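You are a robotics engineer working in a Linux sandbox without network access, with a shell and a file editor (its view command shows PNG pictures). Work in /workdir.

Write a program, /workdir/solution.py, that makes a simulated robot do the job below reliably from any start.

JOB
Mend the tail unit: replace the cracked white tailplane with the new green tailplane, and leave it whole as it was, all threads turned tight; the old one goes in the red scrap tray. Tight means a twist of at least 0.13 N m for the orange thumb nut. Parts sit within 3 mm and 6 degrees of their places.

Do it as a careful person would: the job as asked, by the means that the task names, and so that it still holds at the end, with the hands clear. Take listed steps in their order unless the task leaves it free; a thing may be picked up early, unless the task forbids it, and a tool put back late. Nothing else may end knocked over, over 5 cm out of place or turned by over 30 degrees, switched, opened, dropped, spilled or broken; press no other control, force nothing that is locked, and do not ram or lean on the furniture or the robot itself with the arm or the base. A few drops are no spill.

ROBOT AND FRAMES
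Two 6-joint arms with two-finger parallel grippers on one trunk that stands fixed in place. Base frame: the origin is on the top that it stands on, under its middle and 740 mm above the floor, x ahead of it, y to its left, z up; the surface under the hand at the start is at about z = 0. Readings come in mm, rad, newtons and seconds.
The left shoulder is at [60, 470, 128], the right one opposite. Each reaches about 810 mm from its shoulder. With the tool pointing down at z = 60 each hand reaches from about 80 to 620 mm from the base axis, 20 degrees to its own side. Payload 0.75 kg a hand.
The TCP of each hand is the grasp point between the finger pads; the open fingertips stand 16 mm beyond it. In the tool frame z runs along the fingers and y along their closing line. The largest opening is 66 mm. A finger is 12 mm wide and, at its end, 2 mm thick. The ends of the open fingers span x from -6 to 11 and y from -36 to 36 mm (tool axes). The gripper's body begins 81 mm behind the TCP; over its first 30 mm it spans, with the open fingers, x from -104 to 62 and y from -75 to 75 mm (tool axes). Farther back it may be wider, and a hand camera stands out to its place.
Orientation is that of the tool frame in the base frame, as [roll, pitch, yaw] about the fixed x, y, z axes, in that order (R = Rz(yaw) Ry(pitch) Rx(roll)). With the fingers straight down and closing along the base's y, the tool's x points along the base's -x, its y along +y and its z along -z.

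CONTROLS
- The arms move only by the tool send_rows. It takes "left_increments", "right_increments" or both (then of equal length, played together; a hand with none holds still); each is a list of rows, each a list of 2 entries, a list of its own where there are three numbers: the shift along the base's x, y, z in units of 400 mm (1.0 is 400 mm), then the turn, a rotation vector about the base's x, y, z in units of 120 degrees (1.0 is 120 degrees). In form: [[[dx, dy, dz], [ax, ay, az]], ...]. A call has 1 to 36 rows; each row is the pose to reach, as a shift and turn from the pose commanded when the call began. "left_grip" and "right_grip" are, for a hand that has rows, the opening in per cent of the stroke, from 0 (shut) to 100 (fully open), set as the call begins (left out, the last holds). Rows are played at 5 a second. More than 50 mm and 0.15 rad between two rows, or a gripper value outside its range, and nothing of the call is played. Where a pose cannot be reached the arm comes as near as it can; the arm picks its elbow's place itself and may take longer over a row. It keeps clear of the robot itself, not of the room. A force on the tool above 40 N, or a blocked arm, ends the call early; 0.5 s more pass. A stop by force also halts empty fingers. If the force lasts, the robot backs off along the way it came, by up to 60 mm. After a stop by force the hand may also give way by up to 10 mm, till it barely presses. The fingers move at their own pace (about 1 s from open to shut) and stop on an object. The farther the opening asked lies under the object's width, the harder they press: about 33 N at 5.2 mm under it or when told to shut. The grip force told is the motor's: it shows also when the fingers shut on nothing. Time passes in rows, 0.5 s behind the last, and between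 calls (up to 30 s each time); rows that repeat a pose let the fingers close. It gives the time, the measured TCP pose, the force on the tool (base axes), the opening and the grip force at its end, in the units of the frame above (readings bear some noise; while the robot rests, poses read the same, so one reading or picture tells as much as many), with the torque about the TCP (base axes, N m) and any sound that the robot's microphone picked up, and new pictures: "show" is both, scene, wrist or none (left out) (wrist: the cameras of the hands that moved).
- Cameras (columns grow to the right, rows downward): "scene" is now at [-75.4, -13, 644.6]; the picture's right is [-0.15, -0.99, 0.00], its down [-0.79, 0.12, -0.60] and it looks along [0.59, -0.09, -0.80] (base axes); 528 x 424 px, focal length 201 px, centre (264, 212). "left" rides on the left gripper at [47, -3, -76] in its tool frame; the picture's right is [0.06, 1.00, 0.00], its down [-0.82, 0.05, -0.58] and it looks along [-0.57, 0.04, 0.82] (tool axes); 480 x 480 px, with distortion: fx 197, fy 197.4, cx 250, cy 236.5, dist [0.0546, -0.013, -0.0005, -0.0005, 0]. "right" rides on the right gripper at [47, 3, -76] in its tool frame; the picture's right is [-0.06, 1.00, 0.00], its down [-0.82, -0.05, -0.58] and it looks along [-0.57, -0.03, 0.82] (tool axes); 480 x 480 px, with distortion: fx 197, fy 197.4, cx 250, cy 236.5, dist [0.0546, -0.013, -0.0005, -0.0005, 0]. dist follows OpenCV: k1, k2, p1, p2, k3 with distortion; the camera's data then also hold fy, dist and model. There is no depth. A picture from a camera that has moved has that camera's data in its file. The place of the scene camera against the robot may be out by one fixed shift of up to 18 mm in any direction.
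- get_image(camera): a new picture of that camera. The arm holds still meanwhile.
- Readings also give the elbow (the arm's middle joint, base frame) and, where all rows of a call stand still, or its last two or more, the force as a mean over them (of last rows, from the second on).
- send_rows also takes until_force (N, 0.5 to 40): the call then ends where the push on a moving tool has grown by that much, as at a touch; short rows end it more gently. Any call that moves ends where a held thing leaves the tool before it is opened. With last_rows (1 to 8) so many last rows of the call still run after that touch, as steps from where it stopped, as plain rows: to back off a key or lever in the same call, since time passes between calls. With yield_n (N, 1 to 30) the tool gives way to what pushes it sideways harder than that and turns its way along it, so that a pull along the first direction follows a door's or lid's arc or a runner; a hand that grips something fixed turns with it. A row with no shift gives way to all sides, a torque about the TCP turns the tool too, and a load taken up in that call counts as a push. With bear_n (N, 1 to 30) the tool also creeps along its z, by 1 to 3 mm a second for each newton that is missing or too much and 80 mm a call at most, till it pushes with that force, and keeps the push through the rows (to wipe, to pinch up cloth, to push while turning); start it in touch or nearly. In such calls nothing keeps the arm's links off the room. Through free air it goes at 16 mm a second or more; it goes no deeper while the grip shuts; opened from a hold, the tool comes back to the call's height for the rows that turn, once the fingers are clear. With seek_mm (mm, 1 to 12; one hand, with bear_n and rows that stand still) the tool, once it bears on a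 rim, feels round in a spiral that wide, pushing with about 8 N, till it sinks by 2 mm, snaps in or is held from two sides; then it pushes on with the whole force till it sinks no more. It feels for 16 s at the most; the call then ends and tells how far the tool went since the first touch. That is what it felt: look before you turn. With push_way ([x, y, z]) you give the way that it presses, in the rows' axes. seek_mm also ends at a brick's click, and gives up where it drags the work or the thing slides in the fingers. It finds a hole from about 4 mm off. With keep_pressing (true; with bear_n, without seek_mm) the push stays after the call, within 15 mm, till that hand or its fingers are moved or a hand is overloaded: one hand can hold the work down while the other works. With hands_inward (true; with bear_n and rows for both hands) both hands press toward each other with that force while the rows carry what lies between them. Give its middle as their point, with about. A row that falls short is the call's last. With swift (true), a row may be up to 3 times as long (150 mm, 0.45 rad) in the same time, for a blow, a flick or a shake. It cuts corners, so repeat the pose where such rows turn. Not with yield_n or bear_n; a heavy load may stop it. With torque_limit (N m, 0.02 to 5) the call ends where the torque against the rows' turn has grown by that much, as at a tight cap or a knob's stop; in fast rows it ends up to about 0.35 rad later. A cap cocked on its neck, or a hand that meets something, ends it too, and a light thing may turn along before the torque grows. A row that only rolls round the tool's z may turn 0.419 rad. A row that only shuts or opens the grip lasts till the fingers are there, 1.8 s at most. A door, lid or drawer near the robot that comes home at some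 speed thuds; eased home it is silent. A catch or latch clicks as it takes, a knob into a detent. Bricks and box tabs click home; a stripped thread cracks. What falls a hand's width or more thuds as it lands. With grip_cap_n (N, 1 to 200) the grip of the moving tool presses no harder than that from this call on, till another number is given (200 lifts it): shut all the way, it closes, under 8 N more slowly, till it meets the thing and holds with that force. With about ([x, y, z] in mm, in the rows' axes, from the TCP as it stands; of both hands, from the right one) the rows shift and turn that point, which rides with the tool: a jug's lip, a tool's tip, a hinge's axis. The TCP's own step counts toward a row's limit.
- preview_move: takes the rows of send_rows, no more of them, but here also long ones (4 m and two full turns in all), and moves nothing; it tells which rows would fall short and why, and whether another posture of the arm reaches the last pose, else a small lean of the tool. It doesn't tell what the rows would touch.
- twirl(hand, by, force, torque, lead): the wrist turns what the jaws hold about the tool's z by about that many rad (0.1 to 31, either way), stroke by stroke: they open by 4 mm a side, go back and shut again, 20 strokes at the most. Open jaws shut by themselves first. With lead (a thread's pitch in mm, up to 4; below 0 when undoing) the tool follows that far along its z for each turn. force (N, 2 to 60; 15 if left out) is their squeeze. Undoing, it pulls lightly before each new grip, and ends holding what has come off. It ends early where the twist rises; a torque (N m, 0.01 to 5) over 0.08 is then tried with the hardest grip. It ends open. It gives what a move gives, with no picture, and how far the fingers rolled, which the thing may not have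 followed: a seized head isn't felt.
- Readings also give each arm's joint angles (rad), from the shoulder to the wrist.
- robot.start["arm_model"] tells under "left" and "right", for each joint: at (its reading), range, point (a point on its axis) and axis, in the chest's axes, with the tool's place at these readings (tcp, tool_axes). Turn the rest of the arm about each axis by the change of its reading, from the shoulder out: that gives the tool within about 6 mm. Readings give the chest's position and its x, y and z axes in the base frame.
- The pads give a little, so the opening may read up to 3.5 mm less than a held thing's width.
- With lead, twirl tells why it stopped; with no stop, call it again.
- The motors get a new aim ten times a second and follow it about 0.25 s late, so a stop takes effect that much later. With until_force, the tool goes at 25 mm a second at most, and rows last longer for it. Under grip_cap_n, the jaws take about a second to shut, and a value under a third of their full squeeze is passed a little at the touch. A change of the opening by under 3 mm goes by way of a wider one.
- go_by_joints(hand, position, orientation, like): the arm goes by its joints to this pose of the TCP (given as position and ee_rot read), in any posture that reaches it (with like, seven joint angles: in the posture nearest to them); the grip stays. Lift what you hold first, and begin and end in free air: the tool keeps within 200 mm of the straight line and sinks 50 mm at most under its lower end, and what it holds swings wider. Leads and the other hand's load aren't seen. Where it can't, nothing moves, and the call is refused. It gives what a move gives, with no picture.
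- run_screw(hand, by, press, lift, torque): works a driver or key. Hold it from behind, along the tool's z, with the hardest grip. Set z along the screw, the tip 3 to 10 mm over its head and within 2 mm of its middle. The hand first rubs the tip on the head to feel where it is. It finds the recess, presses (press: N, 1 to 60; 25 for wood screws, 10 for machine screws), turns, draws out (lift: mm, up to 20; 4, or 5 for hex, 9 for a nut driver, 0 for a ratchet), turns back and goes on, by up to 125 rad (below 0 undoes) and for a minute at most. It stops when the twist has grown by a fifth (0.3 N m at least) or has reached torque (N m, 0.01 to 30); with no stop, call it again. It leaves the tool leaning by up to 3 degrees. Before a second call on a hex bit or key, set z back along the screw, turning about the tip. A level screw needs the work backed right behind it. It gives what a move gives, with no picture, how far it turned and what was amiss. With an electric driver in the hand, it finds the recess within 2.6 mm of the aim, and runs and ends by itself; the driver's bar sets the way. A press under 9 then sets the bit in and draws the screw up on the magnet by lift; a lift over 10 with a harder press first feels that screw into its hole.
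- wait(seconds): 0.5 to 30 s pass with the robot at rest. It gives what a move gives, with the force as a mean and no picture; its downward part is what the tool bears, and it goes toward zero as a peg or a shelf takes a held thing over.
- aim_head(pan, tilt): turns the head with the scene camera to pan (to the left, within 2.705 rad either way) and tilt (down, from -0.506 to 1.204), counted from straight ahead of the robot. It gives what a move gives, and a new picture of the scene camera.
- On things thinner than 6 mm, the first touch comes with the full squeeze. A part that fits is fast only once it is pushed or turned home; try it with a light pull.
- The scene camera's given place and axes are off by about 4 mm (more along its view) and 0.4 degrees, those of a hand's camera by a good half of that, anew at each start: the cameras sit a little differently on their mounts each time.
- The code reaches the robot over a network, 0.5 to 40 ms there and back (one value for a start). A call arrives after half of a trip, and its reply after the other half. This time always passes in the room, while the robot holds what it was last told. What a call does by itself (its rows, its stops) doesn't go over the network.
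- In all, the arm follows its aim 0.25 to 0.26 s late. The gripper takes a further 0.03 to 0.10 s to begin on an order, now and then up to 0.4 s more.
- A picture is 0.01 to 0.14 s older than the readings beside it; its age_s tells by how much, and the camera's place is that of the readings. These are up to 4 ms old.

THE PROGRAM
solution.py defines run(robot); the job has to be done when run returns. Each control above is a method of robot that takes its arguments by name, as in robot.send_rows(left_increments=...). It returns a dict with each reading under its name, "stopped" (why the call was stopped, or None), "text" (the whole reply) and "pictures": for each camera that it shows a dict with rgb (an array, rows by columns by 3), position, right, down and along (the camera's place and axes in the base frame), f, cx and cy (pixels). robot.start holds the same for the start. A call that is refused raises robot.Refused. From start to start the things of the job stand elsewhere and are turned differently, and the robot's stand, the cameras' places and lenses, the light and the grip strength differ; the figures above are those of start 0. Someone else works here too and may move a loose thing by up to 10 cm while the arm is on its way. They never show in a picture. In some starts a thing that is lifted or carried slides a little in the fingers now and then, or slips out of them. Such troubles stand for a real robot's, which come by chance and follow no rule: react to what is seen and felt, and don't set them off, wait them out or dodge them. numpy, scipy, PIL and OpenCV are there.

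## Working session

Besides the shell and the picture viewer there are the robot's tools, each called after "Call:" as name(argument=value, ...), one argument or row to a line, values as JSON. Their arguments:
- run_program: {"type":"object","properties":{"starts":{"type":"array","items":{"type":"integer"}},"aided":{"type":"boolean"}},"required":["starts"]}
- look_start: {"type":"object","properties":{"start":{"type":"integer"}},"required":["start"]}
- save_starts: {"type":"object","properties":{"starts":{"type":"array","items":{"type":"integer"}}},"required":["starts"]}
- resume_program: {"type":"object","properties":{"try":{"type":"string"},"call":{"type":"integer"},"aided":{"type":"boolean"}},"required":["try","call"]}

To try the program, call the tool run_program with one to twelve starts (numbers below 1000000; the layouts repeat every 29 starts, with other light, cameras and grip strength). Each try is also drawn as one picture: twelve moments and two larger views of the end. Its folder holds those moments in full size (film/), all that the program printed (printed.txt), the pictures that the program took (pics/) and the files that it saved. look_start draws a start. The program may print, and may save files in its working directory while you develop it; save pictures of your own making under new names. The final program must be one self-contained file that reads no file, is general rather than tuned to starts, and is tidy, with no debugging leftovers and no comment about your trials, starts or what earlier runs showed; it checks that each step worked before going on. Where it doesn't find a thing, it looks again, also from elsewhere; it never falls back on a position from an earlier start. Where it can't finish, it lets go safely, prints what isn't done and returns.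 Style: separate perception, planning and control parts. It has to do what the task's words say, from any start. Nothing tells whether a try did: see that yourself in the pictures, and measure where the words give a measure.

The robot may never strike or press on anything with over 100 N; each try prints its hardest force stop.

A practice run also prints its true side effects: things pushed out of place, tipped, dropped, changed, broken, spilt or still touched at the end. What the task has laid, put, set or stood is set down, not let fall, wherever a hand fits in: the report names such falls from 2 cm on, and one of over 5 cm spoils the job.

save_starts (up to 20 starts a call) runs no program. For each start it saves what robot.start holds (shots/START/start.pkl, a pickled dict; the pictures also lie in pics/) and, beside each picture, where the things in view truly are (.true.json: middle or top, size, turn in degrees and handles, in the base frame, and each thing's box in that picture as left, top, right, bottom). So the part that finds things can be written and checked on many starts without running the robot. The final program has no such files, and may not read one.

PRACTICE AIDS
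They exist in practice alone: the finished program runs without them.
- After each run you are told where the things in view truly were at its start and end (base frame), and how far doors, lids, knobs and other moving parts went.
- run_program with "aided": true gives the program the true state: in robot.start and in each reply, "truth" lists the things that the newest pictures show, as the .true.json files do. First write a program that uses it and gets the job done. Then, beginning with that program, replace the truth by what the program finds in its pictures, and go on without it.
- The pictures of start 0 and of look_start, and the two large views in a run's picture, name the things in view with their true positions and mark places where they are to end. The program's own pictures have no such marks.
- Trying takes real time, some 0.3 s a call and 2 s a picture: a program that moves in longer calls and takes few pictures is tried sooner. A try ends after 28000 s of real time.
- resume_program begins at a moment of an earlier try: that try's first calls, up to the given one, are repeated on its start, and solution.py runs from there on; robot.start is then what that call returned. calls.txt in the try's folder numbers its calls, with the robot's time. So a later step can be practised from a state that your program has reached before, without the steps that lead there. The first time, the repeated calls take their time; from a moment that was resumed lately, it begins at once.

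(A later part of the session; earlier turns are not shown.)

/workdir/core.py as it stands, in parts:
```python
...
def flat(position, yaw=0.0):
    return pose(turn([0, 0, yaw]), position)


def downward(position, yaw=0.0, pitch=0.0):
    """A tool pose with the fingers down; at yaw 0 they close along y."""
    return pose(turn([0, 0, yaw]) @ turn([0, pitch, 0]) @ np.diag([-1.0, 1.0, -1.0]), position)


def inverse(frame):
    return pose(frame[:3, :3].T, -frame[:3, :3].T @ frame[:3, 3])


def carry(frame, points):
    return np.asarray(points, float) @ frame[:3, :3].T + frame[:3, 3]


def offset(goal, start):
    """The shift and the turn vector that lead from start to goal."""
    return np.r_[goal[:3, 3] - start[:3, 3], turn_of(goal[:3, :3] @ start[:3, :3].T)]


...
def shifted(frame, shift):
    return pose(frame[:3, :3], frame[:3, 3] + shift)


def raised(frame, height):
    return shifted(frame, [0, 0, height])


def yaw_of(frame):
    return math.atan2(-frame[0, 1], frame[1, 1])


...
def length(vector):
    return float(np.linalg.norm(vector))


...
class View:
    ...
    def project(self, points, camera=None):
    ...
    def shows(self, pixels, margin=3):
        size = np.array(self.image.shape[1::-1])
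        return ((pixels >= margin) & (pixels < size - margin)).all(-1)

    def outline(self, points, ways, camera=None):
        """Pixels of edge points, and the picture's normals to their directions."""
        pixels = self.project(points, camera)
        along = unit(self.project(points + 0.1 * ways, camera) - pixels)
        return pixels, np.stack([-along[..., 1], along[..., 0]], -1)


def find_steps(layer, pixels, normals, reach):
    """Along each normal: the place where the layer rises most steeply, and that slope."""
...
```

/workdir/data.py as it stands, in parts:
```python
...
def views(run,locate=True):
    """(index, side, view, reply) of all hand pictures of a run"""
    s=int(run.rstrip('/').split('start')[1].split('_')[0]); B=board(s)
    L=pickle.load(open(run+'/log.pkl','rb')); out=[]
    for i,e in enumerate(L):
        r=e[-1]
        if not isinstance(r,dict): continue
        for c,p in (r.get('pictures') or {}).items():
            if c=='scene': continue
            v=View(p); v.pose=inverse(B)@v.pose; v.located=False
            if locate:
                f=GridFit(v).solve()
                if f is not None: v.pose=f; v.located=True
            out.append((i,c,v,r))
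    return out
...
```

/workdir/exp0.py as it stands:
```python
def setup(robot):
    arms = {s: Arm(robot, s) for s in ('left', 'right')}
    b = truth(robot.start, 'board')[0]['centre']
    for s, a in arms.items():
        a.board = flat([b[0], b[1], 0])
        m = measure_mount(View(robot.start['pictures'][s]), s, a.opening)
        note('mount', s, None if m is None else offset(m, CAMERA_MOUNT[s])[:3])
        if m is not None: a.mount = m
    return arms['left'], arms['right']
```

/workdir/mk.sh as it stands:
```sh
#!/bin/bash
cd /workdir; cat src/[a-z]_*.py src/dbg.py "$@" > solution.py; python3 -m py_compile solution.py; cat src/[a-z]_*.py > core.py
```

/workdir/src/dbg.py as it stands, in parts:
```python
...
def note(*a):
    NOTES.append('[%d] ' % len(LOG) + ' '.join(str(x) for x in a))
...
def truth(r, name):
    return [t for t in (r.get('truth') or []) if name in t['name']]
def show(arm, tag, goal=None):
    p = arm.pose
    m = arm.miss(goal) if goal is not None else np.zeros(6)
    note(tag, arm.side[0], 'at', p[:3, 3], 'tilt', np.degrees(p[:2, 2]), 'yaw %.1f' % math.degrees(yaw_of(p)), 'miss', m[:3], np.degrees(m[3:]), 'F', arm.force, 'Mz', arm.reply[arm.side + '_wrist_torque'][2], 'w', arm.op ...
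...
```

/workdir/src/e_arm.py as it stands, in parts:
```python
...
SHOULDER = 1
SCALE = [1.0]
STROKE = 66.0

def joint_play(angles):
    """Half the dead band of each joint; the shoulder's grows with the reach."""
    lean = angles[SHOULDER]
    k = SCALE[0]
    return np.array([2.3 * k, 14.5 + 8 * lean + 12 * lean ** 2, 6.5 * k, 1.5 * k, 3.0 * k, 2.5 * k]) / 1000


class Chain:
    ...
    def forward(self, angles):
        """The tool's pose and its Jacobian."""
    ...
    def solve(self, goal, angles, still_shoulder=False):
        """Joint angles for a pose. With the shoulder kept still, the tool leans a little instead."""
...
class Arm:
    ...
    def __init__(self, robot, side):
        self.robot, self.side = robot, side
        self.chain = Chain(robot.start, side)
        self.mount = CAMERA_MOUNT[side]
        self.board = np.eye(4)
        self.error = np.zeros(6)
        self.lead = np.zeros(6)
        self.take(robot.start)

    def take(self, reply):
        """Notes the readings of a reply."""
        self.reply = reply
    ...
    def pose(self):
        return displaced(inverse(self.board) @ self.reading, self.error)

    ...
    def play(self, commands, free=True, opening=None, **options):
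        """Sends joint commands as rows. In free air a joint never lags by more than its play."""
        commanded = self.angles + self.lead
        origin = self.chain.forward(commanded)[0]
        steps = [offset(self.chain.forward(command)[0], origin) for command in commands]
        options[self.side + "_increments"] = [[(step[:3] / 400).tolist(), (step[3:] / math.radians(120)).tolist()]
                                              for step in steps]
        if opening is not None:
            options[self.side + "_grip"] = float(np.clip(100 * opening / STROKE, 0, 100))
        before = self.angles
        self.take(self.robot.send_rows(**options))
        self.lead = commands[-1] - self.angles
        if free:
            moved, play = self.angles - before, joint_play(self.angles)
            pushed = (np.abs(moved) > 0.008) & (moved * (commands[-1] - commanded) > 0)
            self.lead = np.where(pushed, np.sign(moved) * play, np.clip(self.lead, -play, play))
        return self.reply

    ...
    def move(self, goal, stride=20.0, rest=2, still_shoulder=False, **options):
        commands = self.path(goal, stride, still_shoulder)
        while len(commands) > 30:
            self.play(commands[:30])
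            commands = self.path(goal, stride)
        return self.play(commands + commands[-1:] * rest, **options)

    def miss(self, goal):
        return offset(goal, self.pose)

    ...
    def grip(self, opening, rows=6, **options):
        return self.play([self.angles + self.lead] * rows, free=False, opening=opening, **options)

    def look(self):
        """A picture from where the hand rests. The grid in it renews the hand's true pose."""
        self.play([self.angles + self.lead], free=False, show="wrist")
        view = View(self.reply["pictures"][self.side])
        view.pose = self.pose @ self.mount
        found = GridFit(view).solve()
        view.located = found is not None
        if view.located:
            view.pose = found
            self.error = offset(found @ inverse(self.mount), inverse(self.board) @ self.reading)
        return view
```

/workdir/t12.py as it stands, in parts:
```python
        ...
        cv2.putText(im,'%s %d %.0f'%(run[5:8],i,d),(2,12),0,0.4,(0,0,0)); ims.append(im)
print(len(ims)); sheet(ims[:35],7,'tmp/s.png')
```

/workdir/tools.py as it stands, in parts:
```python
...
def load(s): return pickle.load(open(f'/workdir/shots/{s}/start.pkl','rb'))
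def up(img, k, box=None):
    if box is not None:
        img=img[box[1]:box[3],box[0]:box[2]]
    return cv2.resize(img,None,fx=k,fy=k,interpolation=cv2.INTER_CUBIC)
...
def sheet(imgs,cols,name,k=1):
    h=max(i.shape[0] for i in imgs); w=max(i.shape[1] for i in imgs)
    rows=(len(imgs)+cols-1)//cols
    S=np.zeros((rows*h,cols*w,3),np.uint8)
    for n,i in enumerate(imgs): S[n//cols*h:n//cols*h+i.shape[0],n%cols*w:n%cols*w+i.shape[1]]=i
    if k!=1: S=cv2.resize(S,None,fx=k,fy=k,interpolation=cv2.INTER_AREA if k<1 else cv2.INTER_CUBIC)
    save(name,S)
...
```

```bash
cd /workdir && python3 - <<'E'
s=open('src/e_arm.py').read()
s=s.replace("SCALE = [1.0]\n","WRIST = 5\n").replace("    k = SCALE[0]\n","").replace("[2.3 * k, 14.5 + 8 * lean + 12 * lean ** 2, 6.5 * k, 1.5 * k, 3.0 * k, 2.5 * k]","[2.3, 14.5 + 8 * lean + 12 * lean ** 2, 6.5, 1.5, 3.0, 2.5]")
s=s.replace("""        self.take(robot.start)

    def take""","""        self.take(robot.start)
        self.command = self.chain.solve(downward(self.reading[:3, 3], yaw_of(self.reading)), self.angles)

    def take""")
s=s.replace("""        origin = self.chain.forward(commanded)[0]
        steps = [offset(self.chain.forward(command)[0], origin) for command in commands]
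""","""        origin = self.chain.forward(self.command)[0]
        steps = [offset(self.chain.forward(self.command + command - commanded)[0], origin) for command in commands]
""")
s=s.replace("""        self.lead = commands[-1] - self.angles
        if free""","""        self.command = self.command + commands[-1] - commanded
        self.lead = commands[-1] - self.angles
        if free""")
s=s.replace("""    def look(self):
        \"\"\"A picture from where the hand rests. The grid in it renews the hand's true pose.\"\"\"
        self.play([self.angles + self.lead], free=False, show="wrist")
        view""","""    def roll(self, angle, pace=0.4, pause=0, rest=1, **options):
        \"\"\"Turns the wrist alone; a positive angle is clockwise from above.\"\"\"
        count = max(1, math.ceil(abs(angle) / pace))
        shares = [0] * pause + list(np.arange(1, count + 1) / count) + [1] * rest
        commands = [self.angles + self.lead + share * angle * np.eye(6)[WRIST] for share in shares]
        return self.play(commands, free=False, **options)

    def look(self):
        \"\"\"A picture from where the hand rests. The grid in it renews the hand's true pose.\"\"\"
        if self.side not in (self.reply.get("pictures") or {}):
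            self.play([self.angles + self.lead], free=False, show="wrist")
        view""")
open('src/e_arm.py','w').write(s)
E
cat > src/c_nut.py <<'E'


# ----------------------------------------------------------------------------
# Perception: thumb nuts
# ----------------------------------------------------------------------------

NUT_RADIUS = 10.35
NUT_HEIGHT = 14.0
NUT_KNURL = (-0.25, -9.5)


def nut_outline(frame, eye):
    """Edge points of a nut whose frame lies in the middle of its top, and their directions."""
    angles = np.linspace(0, 2 * math.pi, 48, endpoint=False)
    outward = np.column_stack([np.cos(angles), np.sin(angles), 0 * angles])
    facing = outward @ carry(inverse(frame), eye) > NUT_RADIUS
    points = NUT_RADIUS * outward + np.outer(np.where(facing, NUT_KNURL[1], NUT_KNURL[0]), [0, 0, 1])
    return carry(frame, points), np.cross(outward, [0, 0, 1]) @ frame[:3, :3].T


def fit_nut(view, guess, height_play=0.0, reach=8):
    """The nut's frame near the guess, or None. Its height may differ by about height_play."""
    redness = view.image[..., 0] - view.image[..., 1]
    frame = guess
    for reach in (reach, 4, 2.5):
        points, ways = nut_outline(frame, view.pose[:3, 3])
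        pixels, normals = view.outline(points, ways)
        found, slope = find_steps(redness, pixels, normals, reach)
        clear = (slope > 6) & view.shows(pixels)
        if clear.mean() < 0.4:
            return None
        before = frame[:3, 3] - guess[:3, 3]

        def misfit(shift):
            edges = ((found - view.project(points + shift - before)) * normals).sum(1) * clear
            return np.r_[edges, shift @ guess[:3, 2] / max(height_play, 0.01)]

        fit = least_squares(misfit, before, loss="soft_l1", f_scale=reach / 8, max_nfev=20)
        frame = shifted(guess, fit.x)
    return frame if (clear & (np.abs(fit.fun[:-1]) < 0.8)).mean() > 0.55 else None
E
cat > t16.py <<'E'
from data import *
V=pickle.load(open('tmp/views.pkl','rb'))
for run,i,c,v in V:
    if not v.located or run.startswith('runs/005'): continue
    for y in (-26,26):
        F=flat([-18,y+1.5,100.]); d=length(v.pose[:3,3]-F[:3,3])
        if d>200 or not v.shows(v.project(F[:3,3]),30): continue
        a=fit_nut(v,F); b=fit_nut(v,F,5)
        print(run,i,y,None if a is None else a[:3,3],None if b is None else b[:3,3])
E
cat > exp3.py <<'E'
def nutlog(A, v, F, tag):
    a = fit_nut(v, F); b = fit_nut(v, F, 10)
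    note('   ', tag, 'loc', v.located, 'fix', None if a is None else a[:3, 3], 'free', None if b is None else b[:3, 3], [t['centre'] for t in truth(A.reply, 'nut')], 'J6 %.2f' % A.angles[5])
    return a, b
def servo(A, g, within=0.4, height=1.0, tries=6, **kw):
    for i in range(tries):
        m = A.miss(g)
        if length(m[:2]) < within and abs(m[2]) < height: break
        A.move(g, stride=6, still_shoulder=abs(m[2]) < 12, **kw)
def experiment(robot):
    L, R = setup(robot)
    L.move(downward([0, 290, 230])); R.take(L.reply)
    A = R; F = flat([-20, -26, 100])
    A.move(downward([-20, -26, 170])); A.look()
    A.roll(2.9 - A.angles[5], opening=34, show='wrist'); A.look(); yaw = yaw_of(A.pose)
    A.move(downward([-20, -26, 125], yaw)); v = A.look(); F = nutlog(A, v, F, 'pre')[0]
    g = downward([F[0, 3], F[1, 3], 103], yaw); servo(A, g); v = A.look(); show(A, 'at', g); nutlog(A, v, F, 'at')
    for i in range(12):
        g = downward([F[0, 3], F[1, 3], F[2, 3] + 3], yaw_of(A.pose)); servo(A, g, 0.6); show(A, 'centred', g)
        if i == 0:
            A.grip(0, grip_cap_n=20); show(A, 'grip', g)
            for k in range(5):
                A.roll(-0.1, pace=0.05); show(A, 'loosen', g)
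            A.roll(-2.9 - A.angles[5], show='wrist')
        else:
            A.roll(-2.9 - A.angles[5], pause=6, opening=0, grip_cap_n=10, show='wrist')
        v = A.look(); show(A, 'rolled %d' % i, g); a, b = nutlog(A, v, raised(F, 0.9), 'r')
        A.roll(2.9 - A.angles[5], pause=3, opening=30, show='wrist')
        v = A.look(); show(A, 'back', g); a, b = nutlog(A, v, raised(F, 0.9), 'b')
        if b is not None: F = b
E
./mk.sh exp0.py exp3.py; python3 t16.py
```

```text
runs/004_start0 4 -26 [-20.27 -26.32 100.  ] [-20.71 -26.27 105.08]
runs/004_start0 4 26 [-20.11  26.04 100.  ] [-19.92  26.68  97.77]
runs/004_start0 7 -26 [-20.03 -26.18 100.  ] [-20.05 -26.18 100.07]
runs/004_start0 7 26 [-20.22  25.8  100.  ] [-20.22  25.8  100.01]
runs/004_start0 10 -26 [-20.27 -26.35 100.  ] [-20.64 -26.34 100.87]
runs/004_start0 10 26 None None
runs/004_start0 13 -26 [-20.22 -26.22 100.  ] [-20.57 -25.97 100.9 ]
runs/004_start0 13 26 [-20.2   25.82 100.  ] [-20.42  25.69 100.55]
runs/004_start0 16 -26 [-20.12 -26.08 100.  ] [-20.11 -26.13 100.24]
runs/004_start0 16 26 [-20.08  25.56 100.  ] None
runs/004_start0 40 -26 [-20.21 -26.43 100.  ] [-20.21 -26.63  99.58]
runs/004_start0 40 26 [-20.08  25.73 100.  ] [-20.2   25.98 102.39]
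runs/006_start0 3 -26 [-20.03 -26.17 100.  ] [-19.95 -26.17  99.77]
runs/006_start0 3 26 [-20.32  25.85 100.  ] [-19.61  26.78  97.5 ]
runs/006_start0 7 -26 [-20.05 -26.18 100.  ] [-20.13 -26.17 100.24]
runs/006_start0 7 26 [-20.21  25.89 100.  ] [-20.    26.12  99.32]
runs/006_start0 9 -26 [-20.27 -26.23 100.  ] [-20.74 -26.2  101.09]
runs/006_start0 9 26 [-20.49  25.56 100.  ] [-20.58  25.43 100.29]
runs/006_start0 13 -26 [-20.3  -26.32 100.  ] [-20.79 -26.28 101.12]
runs/006_start0 13 26 [-20.58  25.59 100.  ] [-20.73  25.35 100.51]
runs/006_start0 15 -26 [-20.36 -26.25 100.  ] [-20.84 -26.21 100.88]
runs/006_start0 15 26 [-20.56  25.55 100.  ] [-20.68  25.36 100.29]
runs/006_start0 19 -26 [-20.36 -26.24 100.  ] [-20.82 -26.21 100.83]
runs/006_start0 19 26 [-20.56  25.62 100.  ] [-20.72  25.37 100.41]
runs/006_start0 21 -26 [-20.33 -26.68 100.  ] [-20.72 -26.63 100.75]
runs/006_start0 21 26 [-20.34  25.3  100.  ] [-17.98  28.71  95.12]
runs/006_start0 23 -26 [-20.39 -27.26 100.  ] [-19.71 -26.96 101.42]
runs/006_start0 23 26 [-19.62  24.75 100.  ] [-19.08  24.28 101.16]
runs/006_start0 25 -26 [-20.66 -27.29 100.  ] [-19.71 -26.85 102.09]
runs/006_start0 25 26 [-19.63  24.9  100.  ] [-19.1   24.43 101.15]
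runs/006_start0 27 -26 None None
runs/006_start0 27 26 None None
runs/006_start0 29 -26 None None
runs/006_start0 29 26 None None
runs/006_start0 31 -26 None None
runs/006_start0 31 26 None None
runs/006_start0 33 -26 None None
runs/006_start0 33 26 None None
runs/006_start0 35 -26 None None
runs/006_start0 35 26 None None
runs/006_start0 37 -26 None None
runs/006_start0 37 26 None None
runs/006_start0 39 -26 [-19.97 -26.35 100.  ] [-19.76 -27.05 102.24]
runs/006_start0 39 26 None None
```

Call:
run_program(
  starts=[0],
  aided=true,
)

```text
start 0: the program ran to its end; ended at 211 s after 97 calls; force stops 0; side effects: tail nut is still touched; picture: runs/009_start0/film.png
truly, at the start (base frame, mm): new green tailplane middle [345.0, 250.0, 33.0], turned -90.0 degrees; orange thumb nut middle [270.0, 26.0, 93.0], turned -90.0 degrees; orange thumb nut middle [270.0, -26.0, 93.0], turned -90.0 degrees; cracked white tailplane middle [270.0, 0.0, 82.0], turned -90.0 degrees; tail scrap top [365.0, -235.0, 13.0], turned -90.0 degrees; red scrap tray middle [365.0, -235.0, 24.0], turned -90.0 degrees; tail boom middle [276.0, 0.0, 78.0], turned -90.0 degrees; tail repair board middle [290.0, 0.0, 15.0], turned -90.0 degrees; tail leaflet middle [551.0, -12.0, 133.0], turned -88.0 degrees
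truly, at the end (base frame, mm): new green tailplane middle [345.0, 250.0, 33.0], turned -90.0 degrees; orange thumb nut middle [319.0, 18.0, 92.0], turned -103.0 degrees; orange thumb nut middle [308.0, -33.0, 98.0], turned -47.0 degrees; cracked white tailplane middle [312.0, -7.0, 82.0], turned -103.0 degrees; tail scrap top [365.0, -235.0, 13.0], turned -90.0 degrees; tail boom middle [318.0, -9.0, 77.0], turned -103.0 degrees; tail repair board middle [290.0, 0.0, 15.0], turned -90.0 degrees; red scrap tray middle [365.0, -235.0, 24.0], turned -90.0 degrees; tail leaflet middle [551.0, -12.0, 133.0], turned -88.0 degrees
```

```bash
cd /workdir && cat $(ls -d runs/*/ | tail -1)notes.txt | cut -c1-250
```

```text
[1] mount left [0.73 0.17 0.45]
[1] mount right [ 0.52  2.77 -1.54]
[7]     pre loc True fix [-20.11 -26.2  100.  ] free [-19.95 -25.59 101.35] [[270.0, 26.0, 93.0], [270.0, -26.0, 93.0]] J6 2.91
[14] at r at [-20.47 -25.34 103.74] tilt [0.4  0.61] yaw -99.5 miss [ 0.35 -0.85 -0.74] [-0.61  0.4   0.13] F [-2.  -3.3 -1.3] Mz 0.0 w 33.9 None t 18.9
[14]     at loc True fix [-20.09 -26.2  100.  ] free [-19.98 -25.83 100.71] [[270.0, 26.0, 93.0], [270.0, -26.0, 93.0]] J6 2.91
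[16] centred r at [-20.27 -26.14 103.54] tilt [0.1  0.56] yaw -99.1 miss [ 0.15 -0.05 -0.54] [-0.56  0.1  -0.35] F [-2.1 -2.6 -1.8] Mz -0.01 w 33.9 None t 21.3
[17] grip r at [-19.97 -26.14 103.74] tilt [0.1  0.61] yaw -99.1 miss [-0.15 -0.05 -0.74] [-0.61  0.11 -0.35] F [-0.9  0.9  0.4] Mz 0.02 w 19.9 None t 23.6
[18] loosen r at [-19.97 -26.14 103.74] tilt [0.17 0.58] yaw -94.3 miss [-0.15 -0.05 -0.74] [-0.57  0.2  -5.16] F [-1.9 -2.9  0.7] Mz -0.05 w 19.9 None t 24.8
[19] loosen r at [-19.97 -26.14 103.74] tilt [0.14 0.6 ] yaw -88.2 miss [-0.15 -0.05 -0.74] [ -0.59   0.2  -11.3 ] F [-0.1  1.3 -0.3] Mz -0.03 w 19.9 None t 25.9
[20] loosen r at [-20.07 -26.14 103.74] tilt [0.13 0.55] yaw -82.6 miss [-0.05 -0.05 -0.74] [ -0.52   0.21 -16.86] F [-1.1 -0.3  0.5] Mz -0.04 w 19.9 None t 27.0
[21] loosen r at [-20.07 -26.14 103.74] tilt [0.13 0.62] yaw -76.9 miss [-0.05 -0.05 -0.74] [ -0.58   0.25 -22.59] F [0.7 3.  0. ] Mz -0.08 w 19.9 None t 28.2
[22] loosen r at [-20.07 -26.04 103.74] tilt [0.14 0.64] yaw -71.0 miss [-0.05 -0.15 -0.74] [ -0.59   0.3  -28.49] F [-0.8  0.3 -0.3] Mz -0.04 w 19.9 None t 29.3
[23] rolled 0 r at [-19.74 -26.86 104.72] tilt [-0.36  0.65] yaw -126.9 miss [-0.37  0.66 -1.72] [-0.55 -0.51 27.47] F [-3.5 -3.9 -2.4] Mz -0.03 w 19.3 None t 32.9
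[23]     r loc True fix [-19.82 -26.78 100.9 ] free [-19.78 -26.74 101.  ] [[270.0, 26.0, 93.0], [270.0, -26.0, 94.0]] J6 -2.91
[24] back r at [-18.84 -26.96 103.68] tilt [0.28 0.56] yaw -98.9 miss [-1.28  0.76 -0.68] [-0.56  0.28 -0.58] F [0.3 0.2 1.1] Mz 0.03 w 30.5 None t 37.5
[24]     b loc True fix [-19.98 -26.68 100.9 ] free [-19.95 -26.55 101.13] [[270.0, 26.0, 93.0], [270.0, -26.0, 94.0]] J6 2.90
[29] centred r at [-19.54 -26.96 104.18] tilt [-0.01  0.55] yaw -98.9 miss [-0.42  0.4  -0.04] [-0.55 -0.01  0.05] F [1.2 3.4 1.3] Mz -0.02 w 30.5 None t 43.2
[30] rolled 1 r at [-19.78 -28.45 104.55] tilt [-0.32  0.91] yaw -127.8 miss [-0.17  1.9  -0.41] [-0.81 -0.55 28.93] F [-2.8 -3.9 -0.1] Mz -0.01 w 19.0 None t 49.1
[30]     r loc True fix [-19.8  -28.4  102.03] free [-19.93 -28.55 101.66] [[271.0, 24.0, 93.0], [270.0, -28.0, 94.0]] J6 -2.90
[31] back r at [-19.16 -29.29 103.5 ] tilt [0.06 0.61] yaw -98.9 miss [-0.8   2.73  0.64] [-0.61  0.06 -0.01] F [-1.8 -3.9 -1.6] Mz 0.03 w 30.0 None t 54.5
[31]     b loc True fix [-20.01 -28.22 102.03] free [-20.02 -28.26 101.96] [[271.0, 24.0, 93.0], [270.0, -28.0, 94.0]] J6 2.89
[37] centred r at [-19.96 -27.79 108.  ] tilt [0.18 0.65] yaw -98.8 miss [-0.06 -0.47 -3.04] [-0.65  0.18 -0.05] F [-1.1 -4.5 -1.4] Mz -0.04 w 30.0 None t 61.5
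[38] rolled 2 r at [-15.03 -31.01 108.51] tilt [0.18 0.56] yaw -128.1 miss [-4.99  2.76 -3.55] [-0.6   0.03 29.25] F [ 1.  -3.6 -0.2] Mz -0.02 w 19.0 None t 67.2
[38]     r loc True fix [-17.46 -33.65 102.86] free [-17.46 -33.69 102.82] [[272.0, 19.0, 94.0], [273.0, -33.0, 96.0]] J6 -2.89
[39] back r at [-17.45 -29.67 107.3 ] tilt [0.47 0.56] yaw -98.8 miss [-2.57  1.42 -2.34] [-0.56  0.47 -0.12] F [-1.7 -3.  -2. ] Mz 0.0 w 30.0 None t 71.8
[39]     b loc True fix [-16.79 -33.2  102.86] free [-16.84 -33.47 102.44] [[272.0, 19.0, 93.0], [273.0, -33.0, 95.0]] J6 2.89
[44] centred r at [-16.65 -33.47 105.5 ] tilt [-0.29  0.09] yaw -98.9 miss [-0.19  0.01 -0.06] [-0.09 -0.29  0.09] F [2.4 4.  1.5] Mz 0.0 w 30.0 None t 77.6
[45] rolled 3 r at [-16.83 -34.74 105.91] tilt [-0.56  0.16] yaw -127.9 miss [-0.01  1.28 -0.46] [-0.01 -0.59 29.18] F [-2.3 -3.3 -0.4] Mz -0.03 w 20.2 None t 83.1
[45]     r loc True fix [-16.61 -34.4  103.34] free [-16.77 -34.56 102.92] [[273.0, 18.0, 93.0], [273.0, -34.0, 96.0]] J6 -2.90
[46] back r at [-15.55 -35.36 105.47] tilt [-0.1  -0.04] yaw -99.6 miss [-1.28  1.89 -0.03] [ 0.04 -0.1   0.81] F [-0.5 -3.2 -1.2] Mz 0.0 w 30.2 None t 87.7
[46]     b loc True fix [-16.78 -34.28 103.34] free [-16.81 -34.38 103.14] [[273.0, 18.0, 93.0], [273.0, -34.0, 96.0]] J6 2.89
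[50] centred r at [-16.25 -34.26 106.17] tilt [0.05 0.17] yaw -99.5 miss [-0.56 -0.12 -0.03] [-0.17  0.05 -0.05] F [1.1 3.4 1.3] Mz 0.0 w 30.2 None t 92.3
[51] rolled 4 r at [-16.64 -35.95 106.12] tilt [-0.71  0.43] yaw -128.1 miss [-0.18  1.57  0.03] [-0.24 -0.8  28.57] F [-1.1 -3.7 -0.4] Mz 0.02 w 20.2 None t 98.2
[51]     r loc True fix [-16.47 -35.71 104.04] free [-16.74 -36.   103.33] [[273.0, 16.0, 93.0], [273.0, -36.0, 96.0]] J6 -2.90
[52] back r at [-16.51 -36.91 104.51] tilt [-0.21  0.04] yaw -99.8 miss [-0.3   2.53  1.63] [-0.04 -0.21  0.21] F [-1.3 -3.9 -2.1] Mz 0.01 w 30.2 None t 103.6
[52]     b loc True fix [-16.85 -35.49 104.04] free [-16.89 -35.61 103.81] [[273.0, 16.0, 93.0], [273.0, -36.0, 96.0]] J6 2.90
[53] centred r at [-16.41 -35.71 106.91] tilt [-0.17  0.27] yaw -99.7 miss [-0.48  0.1  -0.1 ] [-0.27 -0.17 -0.11] F [-1.1 -0.8 -2. ] Mz 0.02 w 30.2 None t 104.8
[54] rolled 5 r at [-15.52 -35.91 109.66] tilt [-0.33  0.47] yaw -128.6 miss [-1.37  0.3  -2.84] [-0.38 -0.44 28.77] F [-2.7 -5.4 -1.2] Mz -0.03 w 19.0 None t 110.5
[54]     r loc True fix [-16.21 -36.58 104.71] free [-16.3  -36.67 104.48] [[274.0, 16.0, 93.0], [274.0, -36.0, 97.0]] J6 -2.89
[55] back r at [-17.09 -35.23 109.1 ] tilt [0.06 0.25] yaw -99.5 miss [ 0.2  -0.38 -2.29] [-0.25  0.06 -0.31] F [-1.8 -4.1 -1.7] Mz 0.01 w 30.0 None t 115.5
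[55]     b loc True fix [-16.38 -36.45 104.71] free [-16.34 -36.32 104.97] [[274.0, 16.0, 93.0], [274.0, -36.0, 97.0]] J6 2.89
[61] centred r at [-16.39 -36.13 108.3 ] tilt [-0.01  0.2 ] yaw -99.7 miss [ 0.04 -0.19 -0.34] [-0.2  -0.01  0.23] F [1.5 2.5 1. ] Mz 0.06 w 30.0 None t 122.4
[62] rolled 6 r at [-17.9  -38.9  108.04] tilt [-0.49  0.1 ] yaw -128.3 miss [ 1.56  2.58 -0.07] [ 0.02 -0.5  28.84] F [-0.5 -2.8  0.1] Mz -0.02 w 20.2 None t 128.0
[62]     r loc True fix [-17.43 -38.27 105.87] free [-17.7  -38.56 105.14] [[274.0, 14.0, 93.0], [272.0, -38.0, 98.0]] J6 -2.89
[63] back r at [-18.37 -38.75 107.67] tilt [-0.12 -0.07] yaw -99.5 miss [2.03 2.43 0.3 ] [ 0.07 -0.12 -0.01] F [-1.5 -1.5 -0.6] Mz 0.03 w 30.2 None t 132.6
[63]     b loc True fix [-17.7  -38.   105.87] free [-17.78 -38.32 105.26] [[274.0, 14.0, 93.0], [272.0, -38.0, 98.0]] J6 2.89
[66] centred r at [-17.77 -38.45 107.37] tilt [0.04 0.19] yaw -99.4 miss [-0.01  0.13  0.89] [-0.19  0.04 -0.05] F [1.9 3.7 1. ] Mz -0.01 w 30.2 None t 136.1
[67] rolled 7 r at [-17.49 -39.73 107.93] tilt [-0.27  0.64] yaw -127.9 miss [-0.29  1.42  0.33] [-0.56 -0.42 28.48] F [-0.3 -2.2 -2.8] Mz -0.04 w 20.2 None t 141.8
[67]     r loc True fix [-18.23 -40.51 106.16] free [-17.37 -39.69 108.25] [[274.0, 14.0, 93.0], [272.0, -39.0, 101.0]] J6 -2.90
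[68] back r at [-17.66 -40.73 105.76] tilt [0.23 0.21] yaw -99.7 miss [-0.12  2.41  2.49] [-0.21  0.23  0.29] F [-1.8 -4.5 -1.1] Mz 0.03 w 30.2 None t 146.4
[68]     b loc True fix [-17.27 -37.78 106.16] free [-17.37 -38.14 105.43] [[274.0, 14.0, 93.0], [273.0, -38.0, 98.0]] J6 2.90
[74] centred r at [-18.06 -38.03 107.96] tilt [0.34 0.83] yaw -99.8 miss [ 0.69 -0.11  0.47] [-0.83  0.34  0.08] F [0.6 3.8 1.1] Mz 0.01 w 30.2 None t 153.3
[75] rolled 8 r at [-17.3  -39.61 110.74] tilt [-0.19  1.48] yaw -128.1 miss [-0.07  1.47 -2.31] [-1.4  -0.55 28.4 ] F [-0.9 -0.9 -0.7] Mz -0.03 w 19.0 None t 159.1
[75]     r loc True fix [-18.19 -40.41 106.33] free [-17.6  -39.86 107.82] [[274.0, 14.0, 93.0], [272.0, -39.0, 101.0]] J6 -2.90
[76] back r at [-17.66 -40.24 109.38] tilt [0.31 0.99] yaw -99.9 miss [ 0.29  2.1  -0.95] [-0.99  0.3   0.2 ] F [-1.7 -3.1 -1.4] Mz 0.03 w 30.0 None t 163.7
[76]     b loc True fix [-17.19 -37.94 106.33] free [-17.32 -38.44 105.27] [[274.0, 14.0, 93.0], [273.0, -38.0, 98.0]] J6 2.90
[80] centred r at [-16.96 -38.44 108.98] tilt [0.85 1.42] yaw -100.0 miss [-0.36  0.   -0.7 ] [-1.42  0.85  0.02] F [2.2 2.8 0.8] Mz -0.01 w 30.0 None t 168.3
[81] rolled 9 r at [-18.06 -39.66 110.4 ] tilt [0.65 1.76] yaw -128.0 miss [ 0.74  1.22 -2.12] [-1.88  0.2  28.06] F [-0.8 -2.5  0.3] Mz -0.07 w 20.2 None t 173.9
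[81]     r loc True fix [-18.52 -40.1  106.17] free [-17.99 -39.52 107.75] [[274.0, 14.0, 93.0], [272.0, -39.0, 101.0]] J6 -2.90
[82] back r at [-18.43 -39.22 109.43] tilt [1.12 1.68] yaw -99.3 miss [ 1.11  0.78 -1.15] [-1.67  1.13 -0.64] F [-2.3 -2.6 -0.9] Mz 0.03 w 30.2 None t 178.5
[82]     b loc True fix [-17.46 -37.98 106.17] free [-17.55 -38.39 105.3 ] [[274.0, 14.0, 93.0], [273.0, -38.0, 98.0]] J6 2.89
[88] centred r at [-17.53 -38.42 109.83] tilt [0.91 2.24] yaw -99.2 miss [-0.02  0.02 -1.53] [-2.24  0.91 -0.17] F [-0.6 -1.7 -1.7] Mz 0.0 w 30.2 None t 185.4
[89] rolled 10 r at [-17.37 -39.66 114.75] tilt [0.48 2.37] yaw -128.3 miss [-0.19  1.27 -6.45] [-2.44 -0.13 29.  ] F [-2.  -2.4 -1.2] Mz -0.07 w 19.0 None t 191.2
[89]     r loc True fix None free [-17.1  -38.93 110.02] [[274.0, 14.0, 93.0], [273.0, -38.0, 103.0]] J6 -2.90
[90] back r at [-16.84 -39.13 114.03] tilt [1.16 2.33] yaw -99.5 miss [-0.71  0.74 -5.74] [-2.33  1.16  0.13] F [-2.8 -4.8 -2. ] Mz 0.02 w 30.0 None t 195.8
[90]     b loc True fix [-17.34 -38.07 106.2 ] free [-17.42 -38.33 105.61] [[274.0, 14.0, 93.0], [273.0, -38.0, 98.0]] J6 2.89
[96] centred r at [-18.84 -39.13 108.83] tilt [1.02 2.52] yaw -99.5 miss [ 1.42  0.8  -0.23] [-2.52  1.02  0.04] F [1.7 2.8 0.1] Mz -0.01 w 30.0 None t 202.7
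[97] rolled 11 r at [ -7.93 -46.73 105.8 ] tilt [1.06 2.9 ] yaw 89.6 miss [-9.49  8.4   2.81] [ -1.92  -4.2  170.86] F [3.  0.6 1.2] Mz 0.01 w 0.0 stopped in row 17 (right hand): the held thing left the tool; the commanded pose is now the measured on
[97]     r loc True fix None free None [[277.0, 21.0, 93.0], [286.0, -30.0, 98.0]] J6 -0.42
[98] back r at [-15.83 -40.35 105.74] tilt [0.47 4.59] yaw -100.7 miss [-1.59  2.02  2.87] [-4.6   0.42  1.24] F [-1.   6.8  6.2] Mz 0.04 w 29.4 None t 210.9
[98]     b loc True fix None free None [[319.0, 18.0, 92.0], [308.0, -33.0, 98.0]] J6 2.89
```

```bash
cd /workdir && cat > t17.py <<'E'
import sys
from data import *
run=sys.argv[1]; idx=[int(a) for a in sys.argv[2].split(',')]; box=eval(sys.argv[3]) if len(sys.argv)>3 else (0,0,480,480); k=float(sys.argv[4]) if len(sys.argv)>4 else 1
L=pickle.load(open(run+'/log.pkl','rb')); ims=[]
for i in idx:
    r=L[i-1][2]
    for c,p in (r.get('pictures') or {}).items():
        im=np.ascontiguousarray(p['rgb'] if c=='scene' else p['rgb'][::-1,::-1]); im=up(im,k,box)
        cv2.putText(im,'%d %s'%(i,c),(4,16),0,0.55,(255,255,0),2); ims.append(im)
sheet(ims,max(1,int(1450//ims[0].shape[1])),'tmp/s.png')
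E
python3 t17.py runs/009_start0 62,63,67,68,75,76,89,90,97,98 "(120,160,360,400)" 1.5
```

```text
(no output)
```

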